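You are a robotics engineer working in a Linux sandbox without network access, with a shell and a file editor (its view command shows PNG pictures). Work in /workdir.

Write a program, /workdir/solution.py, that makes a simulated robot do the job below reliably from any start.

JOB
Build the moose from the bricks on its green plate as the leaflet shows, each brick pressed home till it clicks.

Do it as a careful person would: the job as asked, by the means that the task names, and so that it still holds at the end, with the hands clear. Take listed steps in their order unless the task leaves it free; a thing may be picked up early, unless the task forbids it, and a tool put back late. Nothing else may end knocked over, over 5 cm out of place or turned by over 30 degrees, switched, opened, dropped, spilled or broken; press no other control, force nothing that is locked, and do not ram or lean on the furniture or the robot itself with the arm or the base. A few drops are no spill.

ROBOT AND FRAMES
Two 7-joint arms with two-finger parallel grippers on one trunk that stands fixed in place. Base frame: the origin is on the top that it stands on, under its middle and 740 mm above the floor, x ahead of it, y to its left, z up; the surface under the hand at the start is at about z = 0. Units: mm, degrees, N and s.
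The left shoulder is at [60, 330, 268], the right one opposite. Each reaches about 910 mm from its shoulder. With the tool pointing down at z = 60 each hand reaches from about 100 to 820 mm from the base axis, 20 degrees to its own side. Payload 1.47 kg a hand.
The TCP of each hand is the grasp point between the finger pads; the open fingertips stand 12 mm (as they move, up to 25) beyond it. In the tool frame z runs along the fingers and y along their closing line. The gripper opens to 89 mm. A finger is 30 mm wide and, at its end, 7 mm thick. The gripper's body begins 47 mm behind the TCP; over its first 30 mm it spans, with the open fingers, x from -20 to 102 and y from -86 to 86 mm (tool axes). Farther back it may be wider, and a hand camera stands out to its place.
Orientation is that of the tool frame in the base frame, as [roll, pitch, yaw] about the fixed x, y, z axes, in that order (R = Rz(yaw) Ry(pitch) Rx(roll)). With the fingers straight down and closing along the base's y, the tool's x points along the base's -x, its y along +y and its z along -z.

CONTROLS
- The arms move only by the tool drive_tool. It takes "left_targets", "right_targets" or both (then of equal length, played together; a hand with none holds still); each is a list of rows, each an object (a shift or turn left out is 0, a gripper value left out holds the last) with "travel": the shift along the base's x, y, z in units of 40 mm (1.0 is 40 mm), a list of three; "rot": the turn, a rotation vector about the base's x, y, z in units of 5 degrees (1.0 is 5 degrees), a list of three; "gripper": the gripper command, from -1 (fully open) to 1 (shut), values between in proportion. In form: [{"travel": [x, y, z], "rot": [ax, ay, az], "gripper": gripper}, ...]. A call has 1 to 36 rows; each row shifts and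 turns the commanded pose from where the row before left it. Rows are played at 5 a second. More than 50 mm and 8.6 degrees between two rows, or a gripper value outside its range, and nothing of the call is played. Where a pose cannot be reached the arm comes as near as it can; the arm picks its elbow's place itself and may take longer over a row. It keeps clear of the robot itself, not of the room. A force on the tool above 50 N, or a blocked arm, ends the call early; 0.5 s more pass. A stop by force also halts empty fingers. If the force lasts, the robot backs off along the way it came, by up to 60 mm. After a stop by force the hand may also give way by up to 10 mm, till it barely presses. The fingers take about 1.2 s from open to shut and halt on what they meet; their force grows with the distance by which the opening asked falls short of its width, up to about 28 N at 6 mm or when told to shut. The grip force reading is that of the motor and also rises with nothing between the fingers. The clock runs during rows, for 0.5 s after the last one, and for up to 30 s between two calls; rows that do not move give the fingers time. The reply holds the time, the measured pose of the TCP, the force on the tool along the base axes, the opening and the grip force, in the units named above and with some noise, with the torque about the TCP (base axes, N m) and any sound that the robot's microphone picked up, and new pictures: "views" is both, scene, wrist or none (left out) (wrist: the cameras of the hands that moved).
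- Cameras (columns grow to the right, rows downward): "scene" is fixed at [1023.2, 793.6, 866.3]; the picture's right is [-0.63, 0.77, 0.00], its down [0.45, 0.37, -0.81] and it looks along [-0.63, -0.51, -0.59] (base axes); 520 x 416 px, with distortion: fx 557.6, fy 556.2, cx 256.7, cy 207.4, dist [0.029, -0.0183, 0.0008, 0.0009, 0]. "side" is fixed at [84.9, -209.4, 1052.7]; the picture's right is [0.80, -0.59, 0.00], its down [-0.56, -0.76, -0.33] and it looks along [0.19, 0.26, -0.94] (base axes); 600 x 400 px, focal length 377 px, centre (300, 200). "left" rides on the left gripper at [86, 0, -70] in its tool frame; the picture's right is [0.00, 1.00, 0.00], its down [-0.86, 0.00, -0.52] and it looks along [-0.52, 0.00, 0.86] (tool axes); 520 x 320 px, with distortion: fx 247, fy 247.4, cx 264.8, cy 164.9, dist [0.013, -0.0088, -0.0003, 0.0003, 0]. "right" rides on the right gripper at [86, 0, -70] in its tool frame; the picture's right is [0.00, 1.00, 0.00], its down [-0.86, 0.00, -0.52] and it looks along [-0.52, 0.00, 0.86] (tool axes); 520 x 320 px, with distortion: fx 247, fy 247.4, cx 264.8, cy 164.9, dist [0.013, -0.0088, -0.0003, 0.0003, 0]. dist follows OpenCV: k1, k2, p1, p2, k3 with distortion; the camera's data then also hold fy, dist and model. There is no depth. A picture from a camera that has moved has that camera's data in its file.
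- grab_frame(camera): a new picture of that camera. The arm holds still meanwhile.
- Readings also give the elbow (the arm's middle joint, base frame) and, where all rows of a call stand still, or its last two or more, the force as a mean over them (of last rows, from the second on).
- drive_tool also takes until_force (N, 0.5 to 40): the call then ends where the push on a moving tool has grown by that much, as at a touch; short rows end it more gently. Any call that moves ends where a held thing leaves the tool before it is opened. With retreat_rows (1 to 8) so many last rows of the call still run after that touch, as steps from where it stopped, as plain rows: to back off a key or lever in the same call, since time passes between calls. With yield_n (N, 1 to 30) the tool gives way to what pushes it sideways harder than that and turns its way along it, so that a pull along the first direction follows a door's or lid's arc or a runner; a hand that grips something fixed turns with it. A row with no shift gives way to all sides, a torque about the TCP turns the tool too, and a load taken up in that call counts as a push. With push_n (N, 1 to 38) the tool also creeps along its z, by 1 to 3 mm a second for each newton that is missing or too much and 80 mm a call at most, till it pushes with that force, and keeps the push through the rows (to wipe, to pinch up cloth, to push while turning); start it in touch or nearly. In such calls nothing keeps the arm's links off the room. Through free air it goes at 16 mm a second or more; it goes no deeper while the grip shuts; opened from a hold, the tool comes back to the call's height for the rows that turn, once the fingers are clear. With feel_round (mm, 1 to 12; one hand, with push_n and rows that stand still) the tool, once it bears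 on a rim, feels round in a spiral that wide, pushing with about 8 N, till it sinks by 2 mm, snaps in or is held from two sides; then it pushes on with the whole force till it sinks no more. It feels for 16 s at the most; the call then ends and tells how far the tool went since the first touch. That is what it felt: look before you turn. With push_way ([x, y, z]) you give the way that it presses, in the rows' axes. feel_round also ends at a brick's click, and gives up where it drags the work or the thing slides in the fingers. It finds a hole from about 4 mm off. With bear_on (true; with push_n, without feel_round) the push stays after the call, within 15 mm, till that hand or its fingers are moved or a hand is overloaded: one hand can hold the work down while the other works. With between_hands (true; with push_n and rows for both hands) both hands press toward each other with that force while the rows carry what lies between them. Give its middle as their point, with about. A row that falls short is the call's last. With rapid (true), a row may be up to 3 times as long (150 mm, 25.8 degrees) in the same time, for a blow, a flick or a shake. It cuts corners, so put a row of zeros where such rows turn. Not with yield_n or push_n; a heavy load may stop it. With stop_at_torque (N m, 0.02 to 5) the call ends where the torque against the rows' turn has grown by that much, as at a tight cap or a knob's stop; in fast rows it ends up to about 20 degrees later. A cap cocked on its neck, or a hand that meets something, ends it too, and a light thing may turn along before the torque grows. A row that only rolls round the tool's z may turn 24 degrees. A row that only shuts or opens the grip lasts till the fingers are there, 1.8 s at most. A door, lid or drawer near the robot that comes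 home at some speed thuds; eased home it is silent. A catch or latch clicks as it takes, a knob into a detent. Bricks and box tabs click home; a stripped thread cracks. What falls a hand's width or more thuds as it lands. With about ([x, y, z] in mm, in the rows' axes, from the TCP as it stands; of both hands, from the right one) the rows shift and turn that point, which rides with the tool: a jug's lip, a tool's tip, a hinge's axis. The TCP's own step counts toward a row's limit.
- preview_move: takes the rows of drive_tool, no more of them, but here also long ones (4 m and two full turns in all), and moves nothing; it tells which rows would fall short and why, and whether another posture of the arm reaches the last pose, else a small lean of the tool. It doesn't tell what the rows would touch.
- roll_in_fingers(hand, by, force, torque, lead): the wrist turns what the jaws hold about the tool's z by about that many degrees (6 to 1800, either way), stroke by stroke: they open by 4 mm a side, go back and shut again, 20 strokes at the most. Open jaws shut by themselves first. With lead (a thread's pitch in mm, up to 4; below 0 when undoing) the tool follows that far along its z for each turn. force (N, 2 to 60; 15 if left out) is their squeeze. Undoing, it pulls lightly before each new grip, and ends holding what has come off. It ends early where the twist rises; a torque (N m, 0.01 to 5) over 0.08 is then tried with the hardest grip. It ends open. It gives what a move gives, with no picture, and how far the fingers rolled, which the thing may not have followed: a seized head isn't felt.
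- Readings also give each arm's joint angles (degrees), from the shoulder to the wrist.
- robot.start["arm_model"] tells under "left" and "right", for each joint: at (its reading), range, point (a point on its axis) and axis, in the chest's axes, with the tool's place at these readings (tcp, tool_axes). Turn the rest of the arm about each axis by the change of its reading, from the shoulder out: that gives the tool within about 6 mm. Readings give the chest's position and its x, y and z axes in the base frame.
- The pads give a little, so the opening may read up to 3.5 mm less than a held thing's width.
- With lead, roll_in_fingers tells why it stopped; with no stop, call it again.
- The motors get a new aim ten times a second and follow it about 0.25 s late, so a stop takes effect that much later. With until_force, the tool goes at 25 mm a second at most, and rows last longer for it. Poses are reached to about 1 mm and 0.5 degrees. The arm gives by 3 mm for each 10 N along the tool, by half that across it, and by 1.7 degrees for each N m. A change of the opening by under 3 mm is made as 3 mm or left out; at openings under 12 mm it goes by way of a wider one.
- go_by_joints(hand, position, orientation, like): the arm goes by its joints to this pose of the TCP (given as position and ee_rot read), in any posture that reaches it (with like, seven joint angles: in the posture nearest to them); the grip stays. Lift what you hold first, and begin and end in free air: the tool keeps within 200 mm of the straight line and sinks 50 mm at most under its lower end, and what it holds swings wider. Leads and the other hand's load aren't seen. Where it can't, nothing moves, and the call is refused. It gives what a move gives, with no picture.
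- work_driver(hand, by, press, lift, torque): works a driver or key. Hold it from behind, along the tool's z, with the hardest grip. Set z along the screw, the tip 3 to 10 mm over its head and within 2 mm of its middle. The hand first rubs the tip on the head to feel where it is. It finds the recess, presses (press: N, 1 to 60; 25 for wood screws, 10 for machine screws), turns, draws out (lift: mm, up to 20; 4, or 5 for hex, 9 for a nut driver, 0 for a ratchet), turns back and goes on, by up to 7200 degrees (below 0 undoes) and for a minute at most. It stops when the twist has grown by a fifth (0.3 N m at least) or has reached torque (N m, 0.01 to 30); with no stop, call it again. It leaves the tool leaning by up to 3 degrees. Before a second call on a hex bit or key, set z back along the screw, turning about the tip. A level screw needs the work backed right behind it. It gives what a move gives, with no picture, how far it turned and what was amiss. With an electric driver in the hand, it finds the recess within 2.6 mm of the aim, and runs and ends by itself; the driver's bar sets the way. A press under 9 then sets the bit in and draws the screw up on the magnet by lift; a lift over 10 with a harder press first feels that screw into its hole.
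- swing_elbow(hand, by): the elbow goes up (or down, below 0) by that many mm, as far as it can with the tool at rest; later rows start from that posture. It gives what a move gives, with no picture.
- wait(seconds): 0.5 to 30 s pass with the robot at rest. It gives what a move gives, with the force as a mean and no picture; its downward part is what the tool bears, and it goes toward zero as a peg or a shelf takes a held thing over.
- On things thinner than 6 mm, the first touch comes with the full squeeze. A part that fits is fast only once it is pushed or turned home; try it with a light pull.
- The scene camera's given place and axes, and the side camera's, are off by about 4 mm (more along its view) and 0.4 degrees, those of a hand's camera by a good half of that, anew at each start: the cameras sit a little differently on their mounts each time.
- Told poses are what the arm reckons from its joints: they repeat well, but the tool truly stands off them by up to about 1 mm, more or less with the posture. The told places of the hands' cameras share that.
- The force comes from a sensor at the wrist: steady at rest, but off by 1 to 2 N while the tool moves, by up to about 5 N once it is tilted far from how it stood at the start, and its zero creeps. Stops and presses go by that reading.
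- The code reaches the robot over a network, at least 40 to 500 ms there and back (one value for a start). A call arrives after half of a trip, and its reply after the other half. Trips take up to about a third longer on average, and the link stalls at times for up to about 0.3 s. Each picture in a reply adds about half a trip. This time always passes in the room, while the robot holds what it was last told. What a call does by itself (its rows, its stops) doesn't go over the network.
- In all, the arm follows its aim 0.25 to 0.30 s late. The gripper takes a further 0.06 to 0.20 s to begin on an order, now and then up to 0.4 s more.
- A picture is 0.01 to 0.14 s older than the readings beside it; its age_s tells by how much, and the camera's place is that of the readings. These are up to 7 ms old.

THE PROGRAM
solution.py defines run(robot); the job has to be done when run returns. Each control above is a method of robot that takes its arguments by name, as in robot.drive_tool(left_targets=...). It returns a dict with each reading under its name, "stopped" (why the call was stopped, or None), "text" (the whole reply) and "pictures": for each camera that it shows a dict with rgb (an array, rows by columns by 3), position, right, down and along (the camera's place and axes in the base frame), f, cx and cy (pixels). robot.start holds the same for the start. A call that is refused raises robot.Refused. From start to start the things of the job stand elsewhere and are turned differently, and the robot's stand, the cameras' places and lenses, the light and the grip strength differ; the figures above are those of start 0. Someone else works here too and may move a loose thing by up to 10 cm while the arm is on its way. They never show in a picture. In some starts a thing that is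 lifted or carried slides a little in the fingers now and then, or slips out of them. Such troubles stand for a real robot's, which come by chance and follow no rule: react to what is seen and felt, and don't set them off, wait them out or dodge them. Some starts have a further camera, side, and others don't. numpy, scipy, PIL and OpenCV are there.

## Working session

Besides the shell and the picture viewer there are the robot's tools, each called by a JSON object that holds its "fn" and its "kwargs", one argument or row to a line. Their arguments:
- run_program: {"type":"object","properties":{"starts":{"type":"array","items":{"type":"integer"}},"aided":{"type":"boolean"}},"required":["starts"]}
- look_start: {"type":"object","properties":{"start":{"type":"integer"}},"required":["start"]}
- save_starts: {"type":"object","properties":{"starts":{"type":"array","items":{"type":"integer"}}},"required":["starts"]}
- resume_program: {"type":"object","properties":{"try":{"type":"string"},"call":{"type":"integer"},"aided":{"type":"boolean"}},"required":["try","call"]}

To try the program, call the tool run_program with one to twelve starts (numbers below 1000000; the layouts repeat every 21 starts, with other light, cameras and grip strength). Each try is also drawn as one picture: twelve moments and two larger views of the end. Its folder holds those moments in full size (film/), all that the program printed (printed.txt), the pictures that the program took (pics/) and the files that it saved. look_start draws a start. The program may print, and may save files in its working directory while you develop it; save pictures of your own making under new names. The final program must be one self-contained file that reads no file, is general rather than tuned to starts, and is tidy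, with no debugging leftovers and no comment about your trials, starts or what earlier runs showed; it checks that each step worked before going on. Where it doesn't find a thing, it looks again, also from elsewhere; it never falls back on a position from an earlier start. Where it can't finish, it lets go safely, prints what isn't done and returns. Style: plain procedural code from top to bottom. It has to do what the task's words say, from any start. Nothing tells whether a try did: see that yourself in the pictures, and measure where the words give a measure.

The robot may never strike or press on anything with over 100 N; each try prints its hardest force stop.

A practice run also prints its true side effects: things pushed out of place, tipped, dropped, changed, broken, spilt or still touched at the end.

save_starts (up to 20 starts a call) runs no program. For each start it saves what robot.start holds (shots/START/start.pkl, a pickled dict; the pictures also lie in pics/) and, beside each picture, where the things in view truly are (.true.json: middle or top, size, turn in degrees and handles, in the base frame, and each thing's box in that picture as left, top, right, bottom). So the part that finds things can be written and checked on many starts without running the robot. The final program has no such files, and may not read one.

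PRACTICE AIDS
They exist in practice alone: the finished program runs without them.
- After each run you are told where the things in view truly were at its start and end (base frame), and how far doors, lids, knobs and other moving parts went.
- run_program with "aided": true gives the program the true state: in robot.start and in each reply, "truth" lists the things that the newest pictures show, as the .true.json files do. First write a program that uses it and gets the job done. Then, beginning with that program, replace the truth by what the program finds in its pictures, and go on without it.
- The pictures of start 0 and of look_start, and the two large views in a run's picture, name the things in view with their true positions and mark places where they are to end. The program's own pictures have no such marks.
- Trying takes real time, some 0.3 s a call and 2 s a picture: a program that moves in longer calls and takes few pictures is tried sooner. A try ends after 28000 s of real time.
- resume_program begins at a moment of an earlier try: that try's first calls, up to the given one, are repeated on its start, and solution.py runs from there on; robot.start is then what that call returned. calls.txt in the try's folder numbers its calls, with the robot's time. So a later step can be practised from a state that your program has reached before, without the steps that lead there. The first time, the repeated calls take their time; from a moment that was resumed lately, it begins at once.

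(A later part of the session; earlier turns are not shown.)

```bash
cd /workdir/w && wc -l vis.py mot.py main.py hook.py && cat mk.sh && cat ed.py && cat vis.py
```

```text
  686 vis.py
  260 mot.py
  926 main.py
   41 hook.py
 1913 total
#!/bin/bash
# dev build: mk.sh [extra.py]
cd /workdir/w; cat vis.py mot.py main.py hook.py $1 > ../solution.py; python3 -m pyflakes ../solution.py 2>/dev/null; python3 -c "import ast;ast.parse(open('/workdir/solution.py').read())"
import re
def sub(f,a,b,n=1):
    s=open(f).read(); assert s.count(a)>=1,(f,a); assert n==0 or s.count(a)==n,(f,a,s.count(a)); open(f,'w').write(s.replace(a,b))
def fn(f,name,new):
    """replace a top-level function by new text (may be several functions or empty)"""
    s=open(f).read(); m=re.search(r'^def %s\(.*?(?=^def |^# ---|\Z)'%name,s,re.S|re.M); assert m,name
    tail=m.end()==len(s)
    open(f,'w').write(s[:m.start()]+(new.strip('\n')+('\n' if tail else '\n\n\n') if new.strip() else '')+s[m.end():])
V,M,A='vis.py','mot.py','main.py'
from itertools import product

import cv2
import numpy as np
from scipy import fft
from scipy.ndimage import maximum_filter
from scipy.optimize import linear_sum_assignment
from scipy.spatial.transform import Rotation

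# Sizes of the bricks and of the mat, in mm.
PITCH, HIGH, THIN, PLAY = 16.0, 19.2, 6.4, 0.1
STUD_HIGH, STUD_R, HOLE_R, TUBE_R, LIP, WALL = 4.2, 4.75, 3.0, 6.5, 6.4, 3.1
MAT = 9.0

# The leaflet in its order: colour, shape, middle in stud columns and rows of the plate, height above the plate, turn.
LEAFLET = [
    ('grey', '2x2', 1.5, 1.5, 0, 0), ('grey', '2x2', 5.5, 1.5, 0, 0), ('white', '2x2', 8.5, 4.5, 0, 0),
    ('brown', '2x2', 1.5, 1.5, HIGH, 0), ('brown', '2x2', 5.5, 1.5, HIGH, 0), ('white', '2x2', 8.5, 4.5, HIGH, 0),
    ('brown', '2x6', 3.5, 1.5, 2 * HIGH, 0), ('yellow', '2x2', 8.5, 4.5, 2 * HIGH, 0),
    ('brown', '2x3', 2, 1.5, 3 * HIGH, 0), ('brown', '2x4', 5.5, 1.5, 3 * HIGH, 0),
    ('brown', 'slope', 3.5, 1.5, 4 * HIGH, 180), ('brown', '2x4', 6.5, 1.5, 4 * HIGH, 0),
    ('brown', '2x2', 5.5, 1.5, 5 * HIGH, 0), ('black', 'long slope', 8, 1.5, 5 * HIGH, 0),
    ('beige', 'flat', 5.5, 1.5, 6 * HIGH, 90),
    ('beige', 'slope', 5.5, -0.5, 6 * HIGH + THIN, 90), ('beige', 'slope', 5.5, 3.5, 6 * HIGH + THIN, -90),
    ('beige', 'round', 6, -1, 7 * HIGH + THIN, 0), ('beige', 'round', 6, 4, 7 * HIGH + THIN, 0),
]
ANTLERS = LEAFLET[-4:]
COLOURS = {'grey': (148, 150, 138), 'white': (248, 253, 223), 'brown': (110, 68, 18), 'yellow': (236, 170, 22),
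           'beige': (228, 205, 132), 'black': (40, 31, 16), 'mat': (120, 170, 150), 'wood': (238, 205, 130)}

X, Y, Z = np.eye(3)
SIDE = {'left': 1, 'right': -1}
AREA, CELL = ((-160, -760), (620, 760)), 4
OUTER, INNER, LIMB = 0, 1, 2
SURE = 0.16

DOWN = np.diag([-1.0, 1, -1])
OPEN, WRIST, SHOULDER, REST, LOW, FAR = 88.7, 200, (60, 330), (230, 620, 280), 76, 30
LOOK, LIFT, HOVER = 70, 40, 30
ENTERED, FEELER = 3.55, (3, 0)
RETRIES = [(0, 0), (0, 0), (0, 0), (-0.7, 0), (0.7, 0), (0, 0.7), (0, -0.7)]
WIDER = [(-0.7, 0.7), (-0.7, -0.7), (0.7, 0.7), (0.7, -0.7), (0, 0), (-1.3, 0), (1.3, 0), (0, 1.3), (0, -1.3)]
ROCKS = [X, -X + Y, -X - Y, X - Y, X + Y, -X]
SURVEY = [(330, 520, 90), (330, 330, 90), (310, 160, 90), (400, 140, 10), (410, 150, 180), (410, 470, 180), (270, 530, 180),
          (100, 570, 180), (330, 520, -90), (330, 320, -90), (300, 120, -120), (270, 140, 180), (120, 130, 180), (120, 150, 135)]
CALIBRATION = [(-130, 100), (-45, 140), (45, 100), (130, 140)]
NAMES = sorted({piece[1] for piece in LEAFLET})

MOUNT = {hand: np.eye(4) for hand in SIDE}
AIM, NOW, SCENE = {}, {}, {}


# ---------------------------------------------------------------- geometry

def turn(vector):
    return Rotation.from_rotvec(vector, degrees=True).as_matrix()


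def turn_of(matrix):
    return Rotation.from_matrix(matrix).as_rotvec(degrees=True)


def pose(place=(0, 0, 0), rotation=np.eye(3)):
    frame = np.eye(4)
    frame[:3, :3], frame[:3, 3] = rotation, place
    return frame


def inverse(frame):
    return pose(-frame[:3, 3] @ frame[:3, :3], frame[:3, :3].T)


def apply(frame, points):
    return points @ frame[:3, :3].T + frame[:3, 3]


def backed(frame, by):
    return frame @ pose(-Z * by)


def raised(frame, by):
    return pose(Z * by) @ frame


def nudged(frame, step):
    return pose(frame[:3, 3] + step[:3], turn(step[3:]) @ frame[:3, :3])


def difference(frame, other):
    return np.r_[frame[:3, 3] - other[:3, 3], turn_of(frame[:3, :3] @ other[:3, :3].T)]


def unit(vectors):
    return vectors / (np.linalg.norm(vectors, axis=-1, keepdims=True) + 1e-9)


def angle_between(first, second):
    return np.degrees(np.arccos(np.clip(unit(first) @ unit(second), -1, 1)))


def grid_points(low, high, step, z):
    xs, ys = np.meshgrid(np.arange(low[0], high[0], step), np.arange(low[1], high[1], step), indexing='ij')
    return np.dstack([xs, ys, np.full(xs.shape, z)]).astype(float)


def box(frame, low, high):
    low, high = np.array(low, float), np.array(high, float)
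    return frame @ pose((low + high) / 2), (high - low) / 2


def rod(start, end, radius):
    axis = unit(end - start)
    across = unit(np.cross(axis, X if abs(axis[0]) < 0.9 else Y))
    frame = pose(start, np.c_[across, np.cross(axis, across), axis])
    return box(frame, (-radius, -radius, 0), (radius, radius, np.linalg.norm(end - start)))


def first_hit(eye, rays, boxes):
    """Where each ray first enters a box, in lengths of that ray."""
    nearest = np.full(len(rays), np.inf)
    for frame, half in boxes:
        origin = (eye - frame[:3, 3]) @ frame[:3, :3]
        slope = 1 / (frame[:3, :3].T @ rays.T + 1e-12)
        middle, spread = -origin[:, None] * slope, half[:, None] * np.abs(slope)
        enter, leave = (middle - spread).max(0), (middle + spread).min(0)
        nearest = np.where((enter < leave) & (enter > 0), np.minimum(nearest, enter), nearest)
    return nearest


# ---------------------------------------------------------------- shapes
# An edge point is a row: place, direction, the normals of its two faces, its kind, its weight,
# the response that chance would give it, and whether it belongs to the body.

def line_edge(start, end, first, second, traits):
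    count = max(1, round(np.linalg.norm(end - start) / 2.5))
    return [np.r_[start + (end - start) * (k + 0.5) / count, unit(end - start), first, second, traits] for k in range(count)]


def ring_edge(middle, radius, face, outward, traits):
    spokes = turn(np.outer(np.linspace(0, 360, round(2.5 * radius), endpoint=False), Z)) @ X
    return [np.r_[middle + radius * spoke, np.cross(Z, spoke), face, outward * spoke, traits] for spoke in spokes]


def barrel_edges(middle, radius, height):
    edges = []
    for angle in range(0, 360, 15):
        foot = middle + radius * turn(Z * angle) @ X
        edges += line_edge(foot, foot + Z * height, turn(Z * (angle - 7.5)) @ X, turn(Z * (angle + 7.5)) @ X, (LIMB, 1, 0, 1))
    return edges


def make_shape(long, wide, height, sloped=False):
    """A piece with its origin in the middle of its underside; a slope falls toward x."""
    a, b = long * PITCH / 2 - PLAY, wide * PITCH / 2 - PLAY
    body, faint = (OUTER, 1, 0.03, 1), (OUTER, 0.7, 0.3, 1)
    far_end = [(a, LIP), (PITCH - a, height)] if sloped else [(a, height)]
    profile = np.array([(x, 0, z) for x, z in [(-a, 0), (a, 0), *far_end, (-a, height)]])
    edges = []
    if long == 1:
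        edges += ring_edge(Z * height, a, Z, 1, body) + ring_edge(Z * 0, a, -Z, 1, body) + ring_edge(Z * 0, STUD_R, -Z, 0, body)
        edges += barrel_edges(Z * 0, a, height) + barrel_edges(Z * height, STUD_R, STUD_HIGH)
    else:
        following = np.roll(profile, -1, 0)
        normals = unit(np.cross(Y, profile - following)) * -1
        for k, corner in enumerate(profile):
            edges += line_edge(corner - b * Y, corner + b * Y, normals[k - 1], normals[k], faint if sloped and k in (2, 3) else body)
            for side in (-Y, Y):
                edges += line_edge(corner + b * side, following[k] + b * side, normals[k], side, body)
    if wide == 2:
        rim = [np.array([x * (a - WALL), y * (b - WALL), 0]) for x, y in ((-1, -1), (1, -1), (1, 1), (-1, 1))]
        for start, end in zip(rim, rim[1:] + rim[:1]):
            edges += line_edge(start, end, -Z, -Z, body)
        for x in np.arange(1, long) - long / 2:
            edges += ring_edge(X * x * PITCH, TUBE_R, -Z, 0, (OUTER, 0.7, 0.2, 1))
    studs = np.array([((i - (long - 1) / 2) * PITCH, (j - (wide - 1) / 2) * PITCH, height)
                      for i in range(1 if sloped else long) for j in range(wide)])
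    for foot in studs:
        edges += ring_edge(foot + Z * STUD_HIGH, STUD_R, Z, 1, (OUTER, 0.3, 0.2, 0))
        edges += ring_edge(foot + Z * STUD_HIGH, HOLE_R, Z, 0, (OUTER, 0.7, 0.25, 0))
        edges += ring_edge(foot, STUD_R, Z, 1, (INNER, 0.5, 0.3, 0))
    hull = np.array([(x, y, z) for x, _, z in profile for y in (-b, b)] + list(studs + Z * STUD_HIGH))
    return {'edges': np.array(edges), 'studs': studs, 'hull': hull, 'half': np.array([a, b, height / 2]), 'height': height, 'sloped': sloped, 'long': long,
            'radius': a if long == 1 else np.hypot(a, b), 'repeat': 360 if sloped else 0 if long == 1 else 90 if long == wide else 180}


SHAPES = {'2x2': make_shape(2, 2, HIGH), '2x3': make_shape(3, 2, HIGH), '2x4': make_shape(4, 2, HIGH), '2x6': make_shape(6, 2, HIGH),
          'flat': make_shape(6, 2, THIN), 'slope': make_shape(2, 2, HIGH, True), 'long slope': make_shape(3, 2, HIGH, True),
          'round': make_shape(1, 1, HIGH), 'plate': make_shape(10, 6, THIN)}


def corners(shape):
    a, b, h = shape['half']
    return np.array([(x, y, z) for x in (-a, a) for y in (-b, b) for z in (0, 2 * h)])


def middle_of(shape, frame):
    return apply(frame, Z * shape['height'] / 2)


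def footprint(shape, frame, points):
    """How far points lie outside a piece, seen from above."""
    hull = cv2.convexHull(apply(frame, corners(shape))[:, :2].astype(np.float32))[:, 0]
    sides = unit(np.roll(hull, -1, 0) - hull) @ [[0, -1], [1, 0]]
    return ((points[..., None, :2] - hull) * sides).sum(-1).max(-1)


def resting(shape, rotation, place, ground):
    return pose(np.r_[place[:2] - rotation[:2, 2] * shape['height'] / 2, ground - (shape['hull'] @ rotation[2]).min()], rotation)


def finger_reach(width):
    return np.interp(width, [0, 16, 32, 40, 50, 70, 89], [24.3, 25.3, 24.7, 24.0, 22.8, 18.6, 12.1])


def hand_boxes(tool, width):
    """The gripper as boxes: first the two fingers, then their links, the body and the camera."""
    tip, inner = finger_reach(width), width / 2
    sides = [tool, tool @ pose(rotation=turn(Z * 180))]
    boxes = [box(side, (-15, inner, tip - 30), (15, inner + 8, tip)) for side in sides]
    boxes += [box(side, (-15, inner, tip - 60), (15, inner + 16, tip - 25)) for side in sides]
    boxes += [box(side, (-18, inner, tip - 100), (18, inner + 42, tip - 55)) for side in sides]
    return boxes + [box(tool, (-24, -52, -80), (24, 52, -47)), box(tool, (-40, -52, -230), (40, 52, -80)),
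                    box(tool, (-58, -18, -115), (-30, 18, -72)), box(tool, (35, -22, -125), (108, 22, -58))]


def drum(frame, radius, low, high):
    """An upright cylinder as four boxes."""
    return [box(frame @ pose(rotation=turn(Z * yaw)), (-0.93 * radius, -0.39 * radius, low), (0.93 * radius, 0.39 * radius, high))
            for yaw in (0, 45, 90, 135)]


def stand_boxes():
    boxes = drum(pose(), 51, 0, 45) + [box(pose(), (-115, -28, 40), (70, 28, 97)), rod(Z * 90, np.array([-150, 0, 620.0]), 20)]
    for side in SIDE.values():
        foot = pose((SHOULDER[0], SHOULDER[1] * side, 0))
        boxes += drum(foot, 53, 0, 330) + drum(foot, 65, 0, 11) + [box(foot, (-100, -40, 0), (0, 40, 60))]
    return boxes


STAND = stand_boxes()


# ---------------------------------------------------------------- pictures

def make_view(picture, hand, tool):
    """A hand camera's picture without distortion, with its edges."""
    f, cx, cy = picture['f'], picture['cx'], picture['cy']
    size = picture['rgb'].shape[1::-1]
    lens = np.array([[f, 0, cx], [0, picture.get('fy', f), cy], [0, 0, 1]])
    maps = cv2.initUndistortRectifyMap(lens, np.array(picture.get('dist', np.zeros(5)), float), None,
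                                       np.array([[f, 0, cx], [0, f, cy], [0, 0, 1]]), size, cv2.CV_32FC1)
    rgb = cv2.remap(picture['rgb'].astype(np.float32), *maps, cv2.INTER_CUBIC, borderMode=cv2.BORDER_REPLICATE).clip(0, 255)
    smooth, level = cv2.GaussianBlur(rgb, (0, 0), 0.6), cv2.GaussianBlur(rgb, (0, 0), 2.5) + 14
    gx, gy = (cv2.Scharr(smooth, -1, *way) / 32 / level for way in ((1, 0), (0, 1)))
    tensor = np.dstack([(gx * gx).mean(2), (gx * gy).mean(2), (gy * gy).mean(2)])
    dimness = (level ** -2).mean(2)
    grain = np.percentile((tensor[..., 0] + tensor[..., 2]) / dimness, 20)
    tensor /= (0.022 ** 2 + 4 * grain * dimness)[..., None]
    field = np.dstack([tensor[..., 0] - tensor[..., 2], 2 * tensor[..., 1]]) / (tensor[..., :1] + tensor[..., 2:] + 1)
    axes = Rotation.from_matrix(np.c_[picture['right'], picture['down'], picture['along']]).as_matrix()
    return {'hand': hand, 'tool': tool, 'told': pose(picture['position'], axes), 'f': f, 'centre': np.array([cx, cy]),
            'rgb': rgb.astype(np.uint8), 'tensor': tensor.astype(np.float16), 'field': field.astype(np.float16),
            'depth': np.full(rgb.shape[:2], 1e4, np.float16)}


def screened(view, boxes):
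    """The view with what lies behind these boxes counted as unseen."""
    eye, size = camera(view), view['depth'].shape
    rows, columns = np.mgrid[1:size[0]:2, 1:size[1]:2]
    rays = np.c_[(np.c_[columns.ravel(), rows.ravel()] - view['centre']) / view['f'], np.ones(rows.size)] @ eye[:3, :3].T
    depth = first_hit(eye[:3, 3], rays, boxes).reshape(rows.shape).clip(0, 1e4).astype(np.float32)
    depth = cv2.resize(cv2.erode(depth, np.ones((5, 5))), size[::-1], interpolation=cv2.INTER_NEAREST)
    return dict(view, depth=np.minimum(view['depth'], depth).astype(np.float16))


def camera(view):
    return view['told'] @ MOUNT[view['hand']]


def project(view, points):
    """Pixels and depths of points, and whether the camera sees them."""
    frame = camera(view)
    local = (points - frame[:3, 3]) @ frame[:3, :3]
    depth = np.maximum(local[..., 2], 1e-3)
    pixels = view['centre'] + view['f'] * local[..., :2] / depth[..., None]
    rows, columns = view['depth'].shape
    inside = (np.abs(pixels - [columns / 2, rows / 2]) < [columns / 2 - 4, rows / 2 - 4]).all(-1)
    at = np.where(inside[..., None], pixels, 0).astype(int)
    return pixels, depth, inside & (depth < view['depth'][at[..., 1], at[..., 0]])


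def sample(image, pixels, blur=0.0):
    grid = np.clip(pixels, 0, np.array(image.shape[1::-1]) - 1).reshape(len(pixels), -1, 2)
    low, high = (grid.min((0, 1)) - 3 * blur).clip(0).astype(int), (grid.max((0, 1)) + 3 * blur).astype(int) + 2
    patch = image[low[1]:high[1], low[0]:high[0]].astype(np.float32)
    if blur:
        patch = cv2.GaussianBlur(patch, (0, 0), blur)
    values = cv2.remap(patch, (grid - low).astype(np.float32), None, cv2.INTER_LINEAR, borderMode=cv2.BORDER_REPLICATE)
< truncated lines 317-417 >
...xt_fast_len(int(2 * (shape['radius'] + shift + 14) / step))
    low = middle[:2] - size * step / 2
    points = edges[:, :3] @ frames[:, :3, :3].transpose(0, 2, 1) + frames[:, None, :3, 3]
    tangents = edges[:, 3:6] @ frames[:, :3, :3].transpose(0, 2, 1)
    spectrum, norm = 0, 1e-6
    for view in views:
        eye = camera(view)[:3, 3]
        pixels, depth, seen = project(view, grid_points(low, low + (size - 0.5) * step, step, middle[2]))
        scale = view['f'] / max(depth[size // 2, size // 2], 60)
        field = sample(view['field'], pixels, 0.6 * step * scale) * seen[..., None]
        along = (project(view, points + tangents * 0.5)[0] - project(view, points)[0]) @ [1, 1j] * 2 / scale
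        weights = edges[:, 13] * np.abs(along).clip(0, 1.2) * facing(edges, ((eye - frames[:, :3, 3])[:, None] @ frames[:, :3, :3])[:, 0])[0]
        cast = eye + (points - eye) * ((middle[2] - eye[2]) / (points[..., 2:] - eye[2]))
        cells = np.rint((cast[..., :2] - low) / step).astype(int) % size
        templates = np.zeros((len(frames), size, size), np.complex64)
        np.add.at(templates, (np.arange(len(frames))[:, None], cells[..., 0], cells[..., 1]),
                  (-weights * np.exp(2j * np.angle(along))).astype(np.complex64))
        spectrum = spectrum + fft.fft2(templates, overwrite_x=True).conj() * fft.fft2(field[..., 0] + 1j * field[..., 1])
        norm = norm + weights.sum(1)
    slides = np.arange(-int(shift / step), int(shift / step) + 1)
    scores = fft.ifft2(spectrum, overwrite_x=True).real[:, slides[:, None], slides] / np.sqrt(norm)[:, None, None]
    k, i, j = np.unravel_index(scores.argmax(), scores.shape)
    return scores[k, i, j], pose((slides[i] * step, slides[j] * step, 0)) @ frames[k]


def calibrate(views, frame):
    """Fit the mounts of both hand cameras and the plate's pose to views of the plate."""
    edges = SHAPES['plate']['edges']
    mounts = np.concatenate([difference(MOUNT[hand], pose()) for hand in SIDE])
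    stiffness = np.r_[[1e-3] * 6, np.tile([1 / 5, 1 / 5, 1 / 16, 12, 12, 12], 2)]
    for reach in (7, 7, 5, 4, 3, 3, 2, 2, 1.5, 1, 1, 0.7):
        normal, pull = np.diag(stiffness), -stiffness * np.r_[np.zeros(6), mounts]
        for view in views:
            slopes, offsets, weights = edge_equations(view, edges[edges[:, 15] > 0] if reach > 2.5 else edges, frame, reach)
            eye, first = camera(view), 6 if view['hand'] == 'left' else 12
            full = np.zeros((len(slopes), 18))
            full[:, :6] = slopes @ about(frame)
            full[:, first:first + 6] = -slopes @ about(eye) @ np.kron(np.eye(2), eye[:3, :3])
            weighted = full.T * weights * 20 / (weights.sum() + 20)
            normal, pull = normal + weighted @ full, pull + weighted @ offsets
        step = np.linalg.solve(normal, pull)
        frame, mounts = nudged(frame, step[:6]), mounts + step[6:]
        MOUNT.update(left=nudged(pose(), mounts[:6]), right=nudged(pose(), mounts[6:]))
    return frame


# ---------------------------------------------------------------- finding things

def chart(views, measure, z):
    """Each view's measure on the cells of the work area, and how well the view sees each cell."""
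    points = grid_points(*AREA, CELL, z)
    values, weights = [], []
    for view in views:
        pixels, _, seen = project(view, points)
        values.append(sample(measure(view), pixels))
        weights.append((seen * (250 / np.linalg.norm(points - camera(view)[:3, 3], axis=-1)) ** 3).astype(np.float32))
    return np.array(values), np.array(weights)


def mosaic(views):
    colours, weights = chart(views, lambda view: cv2.GaussianBlur(view['rgb'], (0, 0), 1.2), MAT)
    weights = weights * (colours.mean(-1) + 5)
    return cv2.split(np.einsum('vxyc,vxy->xyc', colours, weights) / (weights.sum(0)[..., None] + 0.1))


def cornerness(view):
    tensor = view['tensor'].astype(np.float32)
    tensor /= tensor[..., :1] + tensor[..., 2:] + 10
    xx, xy, yy = cv2.split(cv2.GaussianBlur(tensor, (0, 0), 5))
    return xx + yy - np.hypot(xx - yy, 2 * xy)


def clutter(views):
    """How much the views agree that something with corners lies on each cell."""
    values, weights = chart(views, cornerness, 20)
    mean = np.exp((np.log(values + 0.02) * weights).sum(0) / (weights.sum(0) + 1e-6)) * (weights.sum(0) > 0.1)
    return cv2.GaussianBlur(mean, (0, 0), 1.5)


def peak(values):
    return np.r_[AREA[0] + CELL * np.array(np.unravel_index(values.argmax(), values.shape)), 0.0]


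def find_mat(views):
    red, green, _ = mosaic(views)
    mask = cv2.morphologyEx((green > 1.08 * red).astype(np.uint8), cv2.MORPH_OPEN, np.ones((3, 3)))
    count, labels, stats, _ = cv2.connectedComponentsWithStats(mask)
    if count < 2:
        return None
    mask = labels == 1 + stats[1:, cv2.CC_STAT_AREA].argmax()
    mask &= (mask.sum(1) > 0.45 * mask.sum(1).max())[:, None] & (mask.sum(0) > 0.45 * mask.sum(0).max())
    middle, sides, angle = cv2.minAreaRect(np.argwhere(mask).astype(np.float32) * CELL)
    return pose(np.r_[np.add(middle, AREA[0]), 0], turn(Z * angle)), np.array(sides) / 2 + 3


def off_mat(mat, points):
    """How far points lie outside the mat (below 0: inside)."""
    frame, half = mat
    return (np.abs(apply(inverse(frame), points)[..., :2]) - half).max(-1)


def find_plate(views):
    red, green, blue = mosaic(views)
    place = peak(cv2.blur((green - np.maximum(red, blue)).clip(0, None), (24, 24)))
    shape = SHAPES['plate']
    return search(best_views(views, place, 4, 60), shape, [resting(shape, turn(Z * yaw), place, MAT - 2) for yaw in range(0, 180, 3)], 50, 2.5)[1]


def lies(shape, fallen):
    """For each face that a piece may rest on, its turns about the vertical."""
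    bases = [(0 * X, shape['repeat'])] + [(180 * X, shape['repeat'])] * fallen
    if shape['long'] == 1:
        bases.append((90 * Y, 360))
    elif fallen and shape['sloped']:
        face = np.degrees(np.arctan2(HIGH + STUD_HIGH - LIP, 2 * shape['half'][0] - PITCH / 2 - STUD_R))
        bases += [(base, 360) for base in (90 * X, -90 * X, -90 * Y, (180 - face) * Y)]
    elif fallen:
        bases += [(90 * X, 360)] + [(90 * Y, 360)] * (2 < shape['long'] < 6)
    steps = max(shape['radius'], 18) / 260
    return [turn(np.outer(np.linspace(0, repeat, max(1, round(repeat * steps)), endpoint=False), Z)) @ turn(base) for base, repeat in bases]


def stances(shape, place, mat, fallen):
    """The poses in which a piece may rest around a place, in groups of one tilt and height."""
    frame, half = mat
    radius, gap, local = shape['radius'], off_mat(mat, place), apply(inverse(frame), place)
    groups = []
    for spins in lies(shape, fallen):
        for ground in [0.0] * int(gap > -10) + [MAT] * int(gap < radius):
            groups.append([resting(shape, spin, place, ground) for spin in spins])
        for axis in (0, 1):
            if max(gap, abs(abs(local[axis]) - half[axis])) < radius + 10:
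                hinge = np.cross(Z, frame[:3, axis] * np.sign(local[axis]))
                groups += [[resting(shape, turn(hinge * tilt) @ spin, place, 0) for spin in spins] for tilt in (11, 23)]
    return groups


def grounded(shape, frame, mat):
    """A piece's pose set flat on the mat or the table, or None if it leans or lies on something else."""
    middle, axis = middle_of(shape, frame), np.abs(frame[2, :3]).argmax()
    up = frame[:3, axis] * np.sign(frame[2, axis])
    flat = resting(shape, turn(unit(np.cross(up, Z)) * angle_between(up, Z)) @ frame[:3, :3], middle, 0)
    height, gap = middle[2] - middle_of(shape, flat)[2], off_mat(mat, middle)
    at_edge = abs(gap) < shape['radius'] + 5
    ground = MAT * (height > MAT / 2 if at_edge else gap < 0)
    return raised(flat, ground) if angle_between(up, Z) < (4 if at_edge else 8) and abs(height - ground) < 5 else None


def tint(views, shape, frame, mat):
    """A piece's colour in the light that the ground around it shows, as logarithms."""
    a, b, h = shape['half']
    if shape['long'] > 1 and frame[2, 2] < 0.8:
        return None
    if shape['sloped']:
        spots = [(x, y, np.interp(x, [PITCH - a, a], [HIGH, LIP])) for x in (20 - a, a - 6) for y in (-9, 0, 9)]
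    elif shape['long'] == 1:
        spots = [(x, y, 2 * h) for x in (-4.4, 4.4) for y in (-4.4, 4.4)]
    else:
        spots = [(x, y, 2 * h) for x in np.arange(PITCH - a, a - 8, PITCH) for y in (-12, 0, 12)] + [(4 - a, 0, 2 * h), (a - 4, 0, 2 * h)]
    spots = apply(frame, np.array(spots))
    around = grid_points(frame[:2, 3] - a - 30, frame[:2, 3] + a + 30, 5, 0).reshape(-1, 3)
    gap, side = footprint(shape, frame, around), off_mat(mat, around)
    near = (gap > 6) & (gap < 18) & (np.abs(side) > 8)
    around, on_mat = around[near], side[near] < 0
    around[:, 2] = MAT * on_mat
    ground = np.log(np.where(on_mat[:, None], COLOURS['mat'], COLOURS['wood']))
    values, weights = [], []
    for view in views:
        eye = camera(view)[:3, 3]
        pixels, _, seen = project(view, spots)
        beside, _, free = project(view, around)
        free &= first_hit(eye, around - eye, [box(frame, (-a - 2, -b - 2, 0), (a + 2, b + 2, 2 * h + 6))]) > 1
        if seen.sum() > 2 and free.sum() > 5:
            light = np.log(sample(view['rgb'], beside[free]) + 4) - ground[free]
            values.append(np.median(np.log(sample(view['rgb'], pixels[seen]) + 4), 0) - np.median(light, 0))
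            weights.append(np.exp(2 * min(np.percentile(light.mean(1), 20), -0.3)))
    if not values:
        return None
    return np.percentile(values, 40, axis=0, weights=weights, method='inverted_cdf')


def colour_gap(shade, colour):
    if shade is None:
        return 0.5
    gap = shade - np.log(COLOURS[colour])
    return np.hypot(1.5 * gap[:2].mean(), 0.6 * (gap[0] - gap[2]))


def guesses(views, place, mat, fallen=()):
    """Shapes and poses that might explain what lies at a place; fallen shapes may lie on any face."""
    views = best_views(views, place * [1, 1, 0] + Z * 18)
    if not views:
        return []
    rough = [(*search(views[:4], SHAPES[name], group, SHAPES[name]['half'][0] + 6), name)
             for name in NAMES for group in stances(SHAPES[name], place, mat, name in fallen)]
    rough.sort(key=lambda item: -item[0])
    found = []
    for k, (score, start, name) in enumerate(rough):
        if score < 0.45 * rough[0][0] * (name != 'round') or sum(other[2] == name for other in rough[:k]) >= 3 + 3 * (name in fallen):
            continue
        shape = SHAPES[name]
        level = abs(off_mat(mat, start[:3, 3])) > shape['radius'] + 5
        for start in [start] + [start @ pose(Z * HIGH, turn(Y * 180))] * int(name == 'round' and start[2, 2] < 0.5):
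            frame = refine(views, shape['edges'], start, [5, 5, 1, 0.3, 0.3, 10] if level else [5, 5, 3, 6, 6, 10], (2.5, 2, 1.5, 1, 1))
            score, mean = evidence(views, shape['edges'], frame)
            if mean > 0.06 and clear_of_stand(apply(frame, corners(shape) * 0.7)).all():
                flat = grounded(shape, frame, mat)
                found.append({'shape': name, 'pose': frame if flat is None else flat, 'score': score, 'mean': mean})
    return found


def clear_of_stand(points):
    """Whether points lie beside the feet of the arms and the trunk."""
    x, y = points[..., 0], np.abs(points[..., 1])
    return (np.hypot(x - SHOULDER[0], y - SHOULDER[1]) > 62) & (np.hypot(x, y) > 50) & ((np.abs(x - 5) > 55) | (np.abs(y - SHOULDER[1]) > 45))


def settle(pool, known):
    """The best guesses that don't overlap, each with the other shapes that it might have."""
    things = []
    for guess in sorted(pool, key=lambda item: -item['score']):
        if any(overlap(guess, other) for other in known):
            continue
        rivals = [thing for thing in things if overlap(guess, thing)]
        if not rivals:
            things.append(dict(guess, options={guess['shape']: guess}))
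        elif len(rivals) == 1:
            rivals[0]['options'].setdefault(guess['shape'], guess)
    return things


def overlap(first, second):
    if np.linalg.norm(first['pose'][:2, 3] - second['pose'][:2, 3]) > SHAPES[first['shape']]['radius'] + SHAPES[second['shape']]['radius'] + 20:
        return False

    def inside(one, other):
        spots = np.array([(x, y, 1) for x in np.linspace(-0.85, 0.85, 7) for y in (-0.8, 0, 0.8)]) * SHAPES[one['shape']]['half']
        return (footprint(SHAPES[other['shape']], other['pose'], apply(one['pose'], spots)) < -2).any()
    return inside(first, second) or inside(second, first)


def find_things(views, mat, known, fallen, region, tries):
    """Things in a region of the chart that aren't among the known ones, the clearest first."""
    cells = grid_points(*AREA, CELL, 0)
    busy = clutter(views) * region
    pool, things, tried = [], [], []
    for _ in range(tries):
        clear = [thing for thing in things if thing['mean'] > 0.2]
        left = busy * np.all([footprint(SHAPES[thing['shape']], thing['pose'], cells) > 15 for thing in known + clear], 0)
        middles = [middle_of(SHAPES[thing['shape']], thing['pose']) * [1, 1, 0] for thing in clear]
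        untried = [middle for middle in middles if np.linalg.norm(tried - middle, axis=1).min() > 20]
        if not untried and left.max() < 0.08:
            break
        place = untried[0] if untried else peak(left)
        tried.append(place)
        busy[np.linalg.norm(cells - place, axis=-1) < 22] = 0
        pool += guesses(views, place, mat, fallen)
        things = settle(pool, known)
    for thing in things:
        shape = SHAPES[thing['shape']]
        thing['tint'] = tint(best_views(views, middle_of(shape, thing['pose']), 7), shape, thing['pose'], mat)
    return things


def likeness(thing, colour, name):
    """How well a thing passes for a piece of the leaflet; below 0 it doesn't."""
    if name not in thing['options']:
        return -1
    option = thing['options'][name]
    return 2 * option['score'] / thing['score'] - 1.9 + 1.8 * min(option['mean'] / 0.25, 1) - min(colour_gap(thing['tint'], colour), 1.2)


def match_up(things, wanted):
    """For each wanted piece the thing that is taken for it, or None."""
    merit = np.array([[likeness(thing, *piece[:2]) for thing in things] + [0.0] * len(wanted) for piece in wanted], ndmin=2)
    return [things[k] if k < len(things) else None for k in linear_sum_assignment(-merit)[1]]


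def mat_ends(mat):
    """How far ahead of the robot the mat begins and ends."""
    ahead = apply(mat[0], np.array([(x, y, 0) for x in (-1, 1) for y in (-1, 1)]) * np.r_[mat[1], 0])[:, 0]
    return ahead.min(), ahead.max()


def work_region(mat):
    cells, (near, far) = grid_points(*AREA, CELL, 0), mat_ends(mat)
    region = (cells[..., 0] > near - 260) & (cells[..., 0] < far - 19) & (np.abs(cells[..., 1] - mat[0][1, 3]) < 520)
    return region & (cv2.erode(clear_of_stand(cells).astype(np.uint8), np.ones((7, 7))) > 0)
```

```bash
cd /workdir/w && sed -n 312,422p vis.py
```

```text
# ---------------------------------------------------------------- fitting shapes to pictures

def facing(edges, eye):
    """Which edge points show from an eye, and which of them lie on the outline."""
    sight = eye[..., None, :] - edges[:, :3]
    first, second = (sight * edges[:, 6:9]).sum(-1) > 0, (sight * edges[:, 9:12]).sum(-1) > 0
    return np.choose(edges[:, 12].astype(int), [first | second, first & second, first ^ second]), first ^ second


def outline(view, edges, frame, boxes=()):
    """The edge points that a view shows: places, pixels, normals, pixels per mm, weights and chance responses."""
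    eye = camera(view)[:3, 3]
    shows, rim = facing(edges, apply(inverse(frame), eye))
    edges, rim = edges[shows], rim[shows]
    points = apply(frame, edges[:, :3])
    pixels, depth, seen = project(view, points)
    seen &= first_hit(eye, points - eye, boxes) > 0.999
    scale = view['f'] / depth
    along = (project(view, points + 0.5 * edges[:, 3:6] @ frame[:3, :3].T)[0] - pixels) * 2 / scale[:, None]
    weights = edges[:, 13] * np.linalg.norm(along, axis=1).clip(0, 1.2)
    chance = edges[:, 14] + 0.3 * rim * edges[:, 15]
    return [values[seen] for values in (points, pixels, unit(along) @ [[0, 1], [-1, 0]], scale, weights, chance)]


def edge_strength(tensor, normals):
    nx, ny = normals[..., 0], normals[..., 1]
    return np.maximum(tensor[..., 0] * nx * nx + 2 * tensor[..., 1] * nx * ny + tensor[..., 2] * ny * ny, 0)


def evidence(views, edges, frame, boxes=()):
    """By how much the views' edges agree with a pose beyond chance: as a sum for each view, and as a mean."""
    total, weight = 0, 1e-6
    for view in views:
        _, pixels, normals, _, weights, chance = outline(view, edges, frame, boxes)
        if len(pixels):
            tensor = sample(view['tensor'], pixels)
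            energy = tensor[:, 0] + tensor[:, 2]
            total += ((2 * edge_strength(tensor, normals) - energy) / (energy + 1) - chance) @ weights
            weight += weights.sum()
    return total / max(len(views), 1), total / weight


def edge_equations(view, edges, frame, reach, boxes=()):
    """For each edge point: how a twist moves it across itself, how far off the picture's edge lies, and a weight."""
    points, pixels, normals, scale, weights, _ = outline(view, edges, frame, boxes)
    if len(points) < 10:
        return np.zeros((0, 6)), np.zeros(0), np.zeros(0)
    window = np.maximum(reach * scale, 1.0)
    steps = np.arange(-int(2 * window.max()) - 1, int(2 * window.max()) + 1.1)
    tensor = sample(view['tensor'], pixels[:, None] + steps[:, None] * normals[:, None])
    across, energy = edge_strength(tensor, normals[:, None]), tensor[..., 0] + tensor[..., 2]
    quality = np.maximum(2 * across - energy, 0) / (energy + 2.5)
    size = np.sqrt(across)
    before, here, after = size[:, :-2], size[:, 1:-1], size[:, 2:]
    offset = steps[1:-1] + np.clip(0.5 * (after - before) / np.maximum(2 * here - before - after, 1e-6), -0.5, 0.5)
    merit = ((here >= before) & (here > after)) * quality[:, 1:-1] * np.exp(-0.5 * (offset / window[:, None]) ** 2)
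    best = np.arange(len(points)), merit.argmax(1)
    push = np.c_[normals, -((pixels - view['centre']) * normals).sum(1) / view['f']] @ camera(view)[:3, :3].T * scale[:, None]
    return np.c_[push, np.cross(points, push)], offset[best], weights * merit[best] ** 2 / (merit.sum(1) + 1e-6)


def about(frame):
    """Turns a small motion about a frame's origin (mm, degrees) into a twist about the base's origin."""
    twist = np.eye(6)
    twist[:3, 3:] = np.cross(np.eye(3), frame[:3, 3])
    twist[:, 3:] *= np.pi / 180
    return twist


def refine(views, edges, start, freedom, reaches=(2.5, 2, 1.5, 1, 1, 0.7), boxes=lambda frame: (), axes=np.eye(3)):
    """Draw a pose onto the views' edges; freedom tells how far it may shift along and turn about the axes."""
    both = np.kron(np.eye(2), axes)
    frame, stiffness = start, both @ np.diag(1 / np.array(freedom, float) ** 2) @ both.T
    for reach in reaches:
        slopes, offsets, weights = map(np.concatenate, zip(*[edge_equations(view, edges, frame, reach, boxes(frame)) for view in views]))
        slopes = slopes @ about(frame)
        weighted = slopes.T * weights / 2
        frame = nudged(frame, np.linalg.solve(weighted @ slopes + stiffness, weighted @ offsets - stiffness @ difference(frame, start)))
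    return frame


def search(views, shape, frames, shift, step=1.5):
    """The best of these poses of a shape when each may slide level by up to shift, with its score."""
    edges, frames = shape['edges'], np.array(frames)
    middle = middle_of(shape, frames[0]) + Z * 0.3 * shape['height']
    size = fft.next_fast_len(int(2 * (shape['radius'] + shift + 14) / step))
    low = middle[:2] - size * step / 2
    points = edges[:, :3] @ frames[:, :3, :3].transpose(0, 2, 1) + frames[:, None, :3, 3]
    tangents = edges[:, 3:6] @ frames[:, :3, :3].transpose(0, 2, 1)
    spectrum, norm = 0, 1e-6
    for view in views:
        eye = camera(view)[:3, 3]
        pixels, depth, seen = project(view, grid_points(low, low + (size - 0.5) * step, step, middle[2]))
        scale = view['f'] / max(depth[size // 2, size // 2], 60)
        field = sample(view['field'], pixels, 0.6 * step * scale) * seen[..., None]
        along = (project(view, points + tangents * 0.5)[0] - project(view, points)[0]) @ [1, 1j] * 2 / scale
        weights = edges[:, 13] * np.abs(along).clip(0, 1.2) * facing(edges, ((eye - frames[:, :3, 3])[:, None] @ frames[:, :3, :3])[:, 0])[0]
        cast = eye + (points - eye) * ((middle[2] - eye[2]) / (points[..., 2:] - eye[2]))
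        cells = np.rint((cast[..., :2] - low) / step).astype(int) % size
        templates = np.zeros((len(frames), size, size), np.complex64)
        np.add.at(templates, (np.arange(len(frames))[:, None], cells[..., 0], cells[..., 1]),
                  (-weights * np.exp(2j * np.angle(along))).astype(np.complex64))
        spectrum = spectrum + fft.fft2(templates, overwrite_x=True).conj() * fft.fft2(field[..., 0] + 1j * field[..., 1])
        norm = norm + weights.sum(1)
    slides = np.arange(-int(shift / step), int(shift / step) + 1)
    scores = fft.ifft2(spectrum, overwrite_x=True).real[:, slides[:, None], slides] / np.sqrt(norm)[:, None, None]
    k, i, j = np.unravel_index(scores.argmax(), scores.shape)
    return scores[k, i, j], pose((slides[i] * step, slides[j] * step, 0)) @ frames[k]
```

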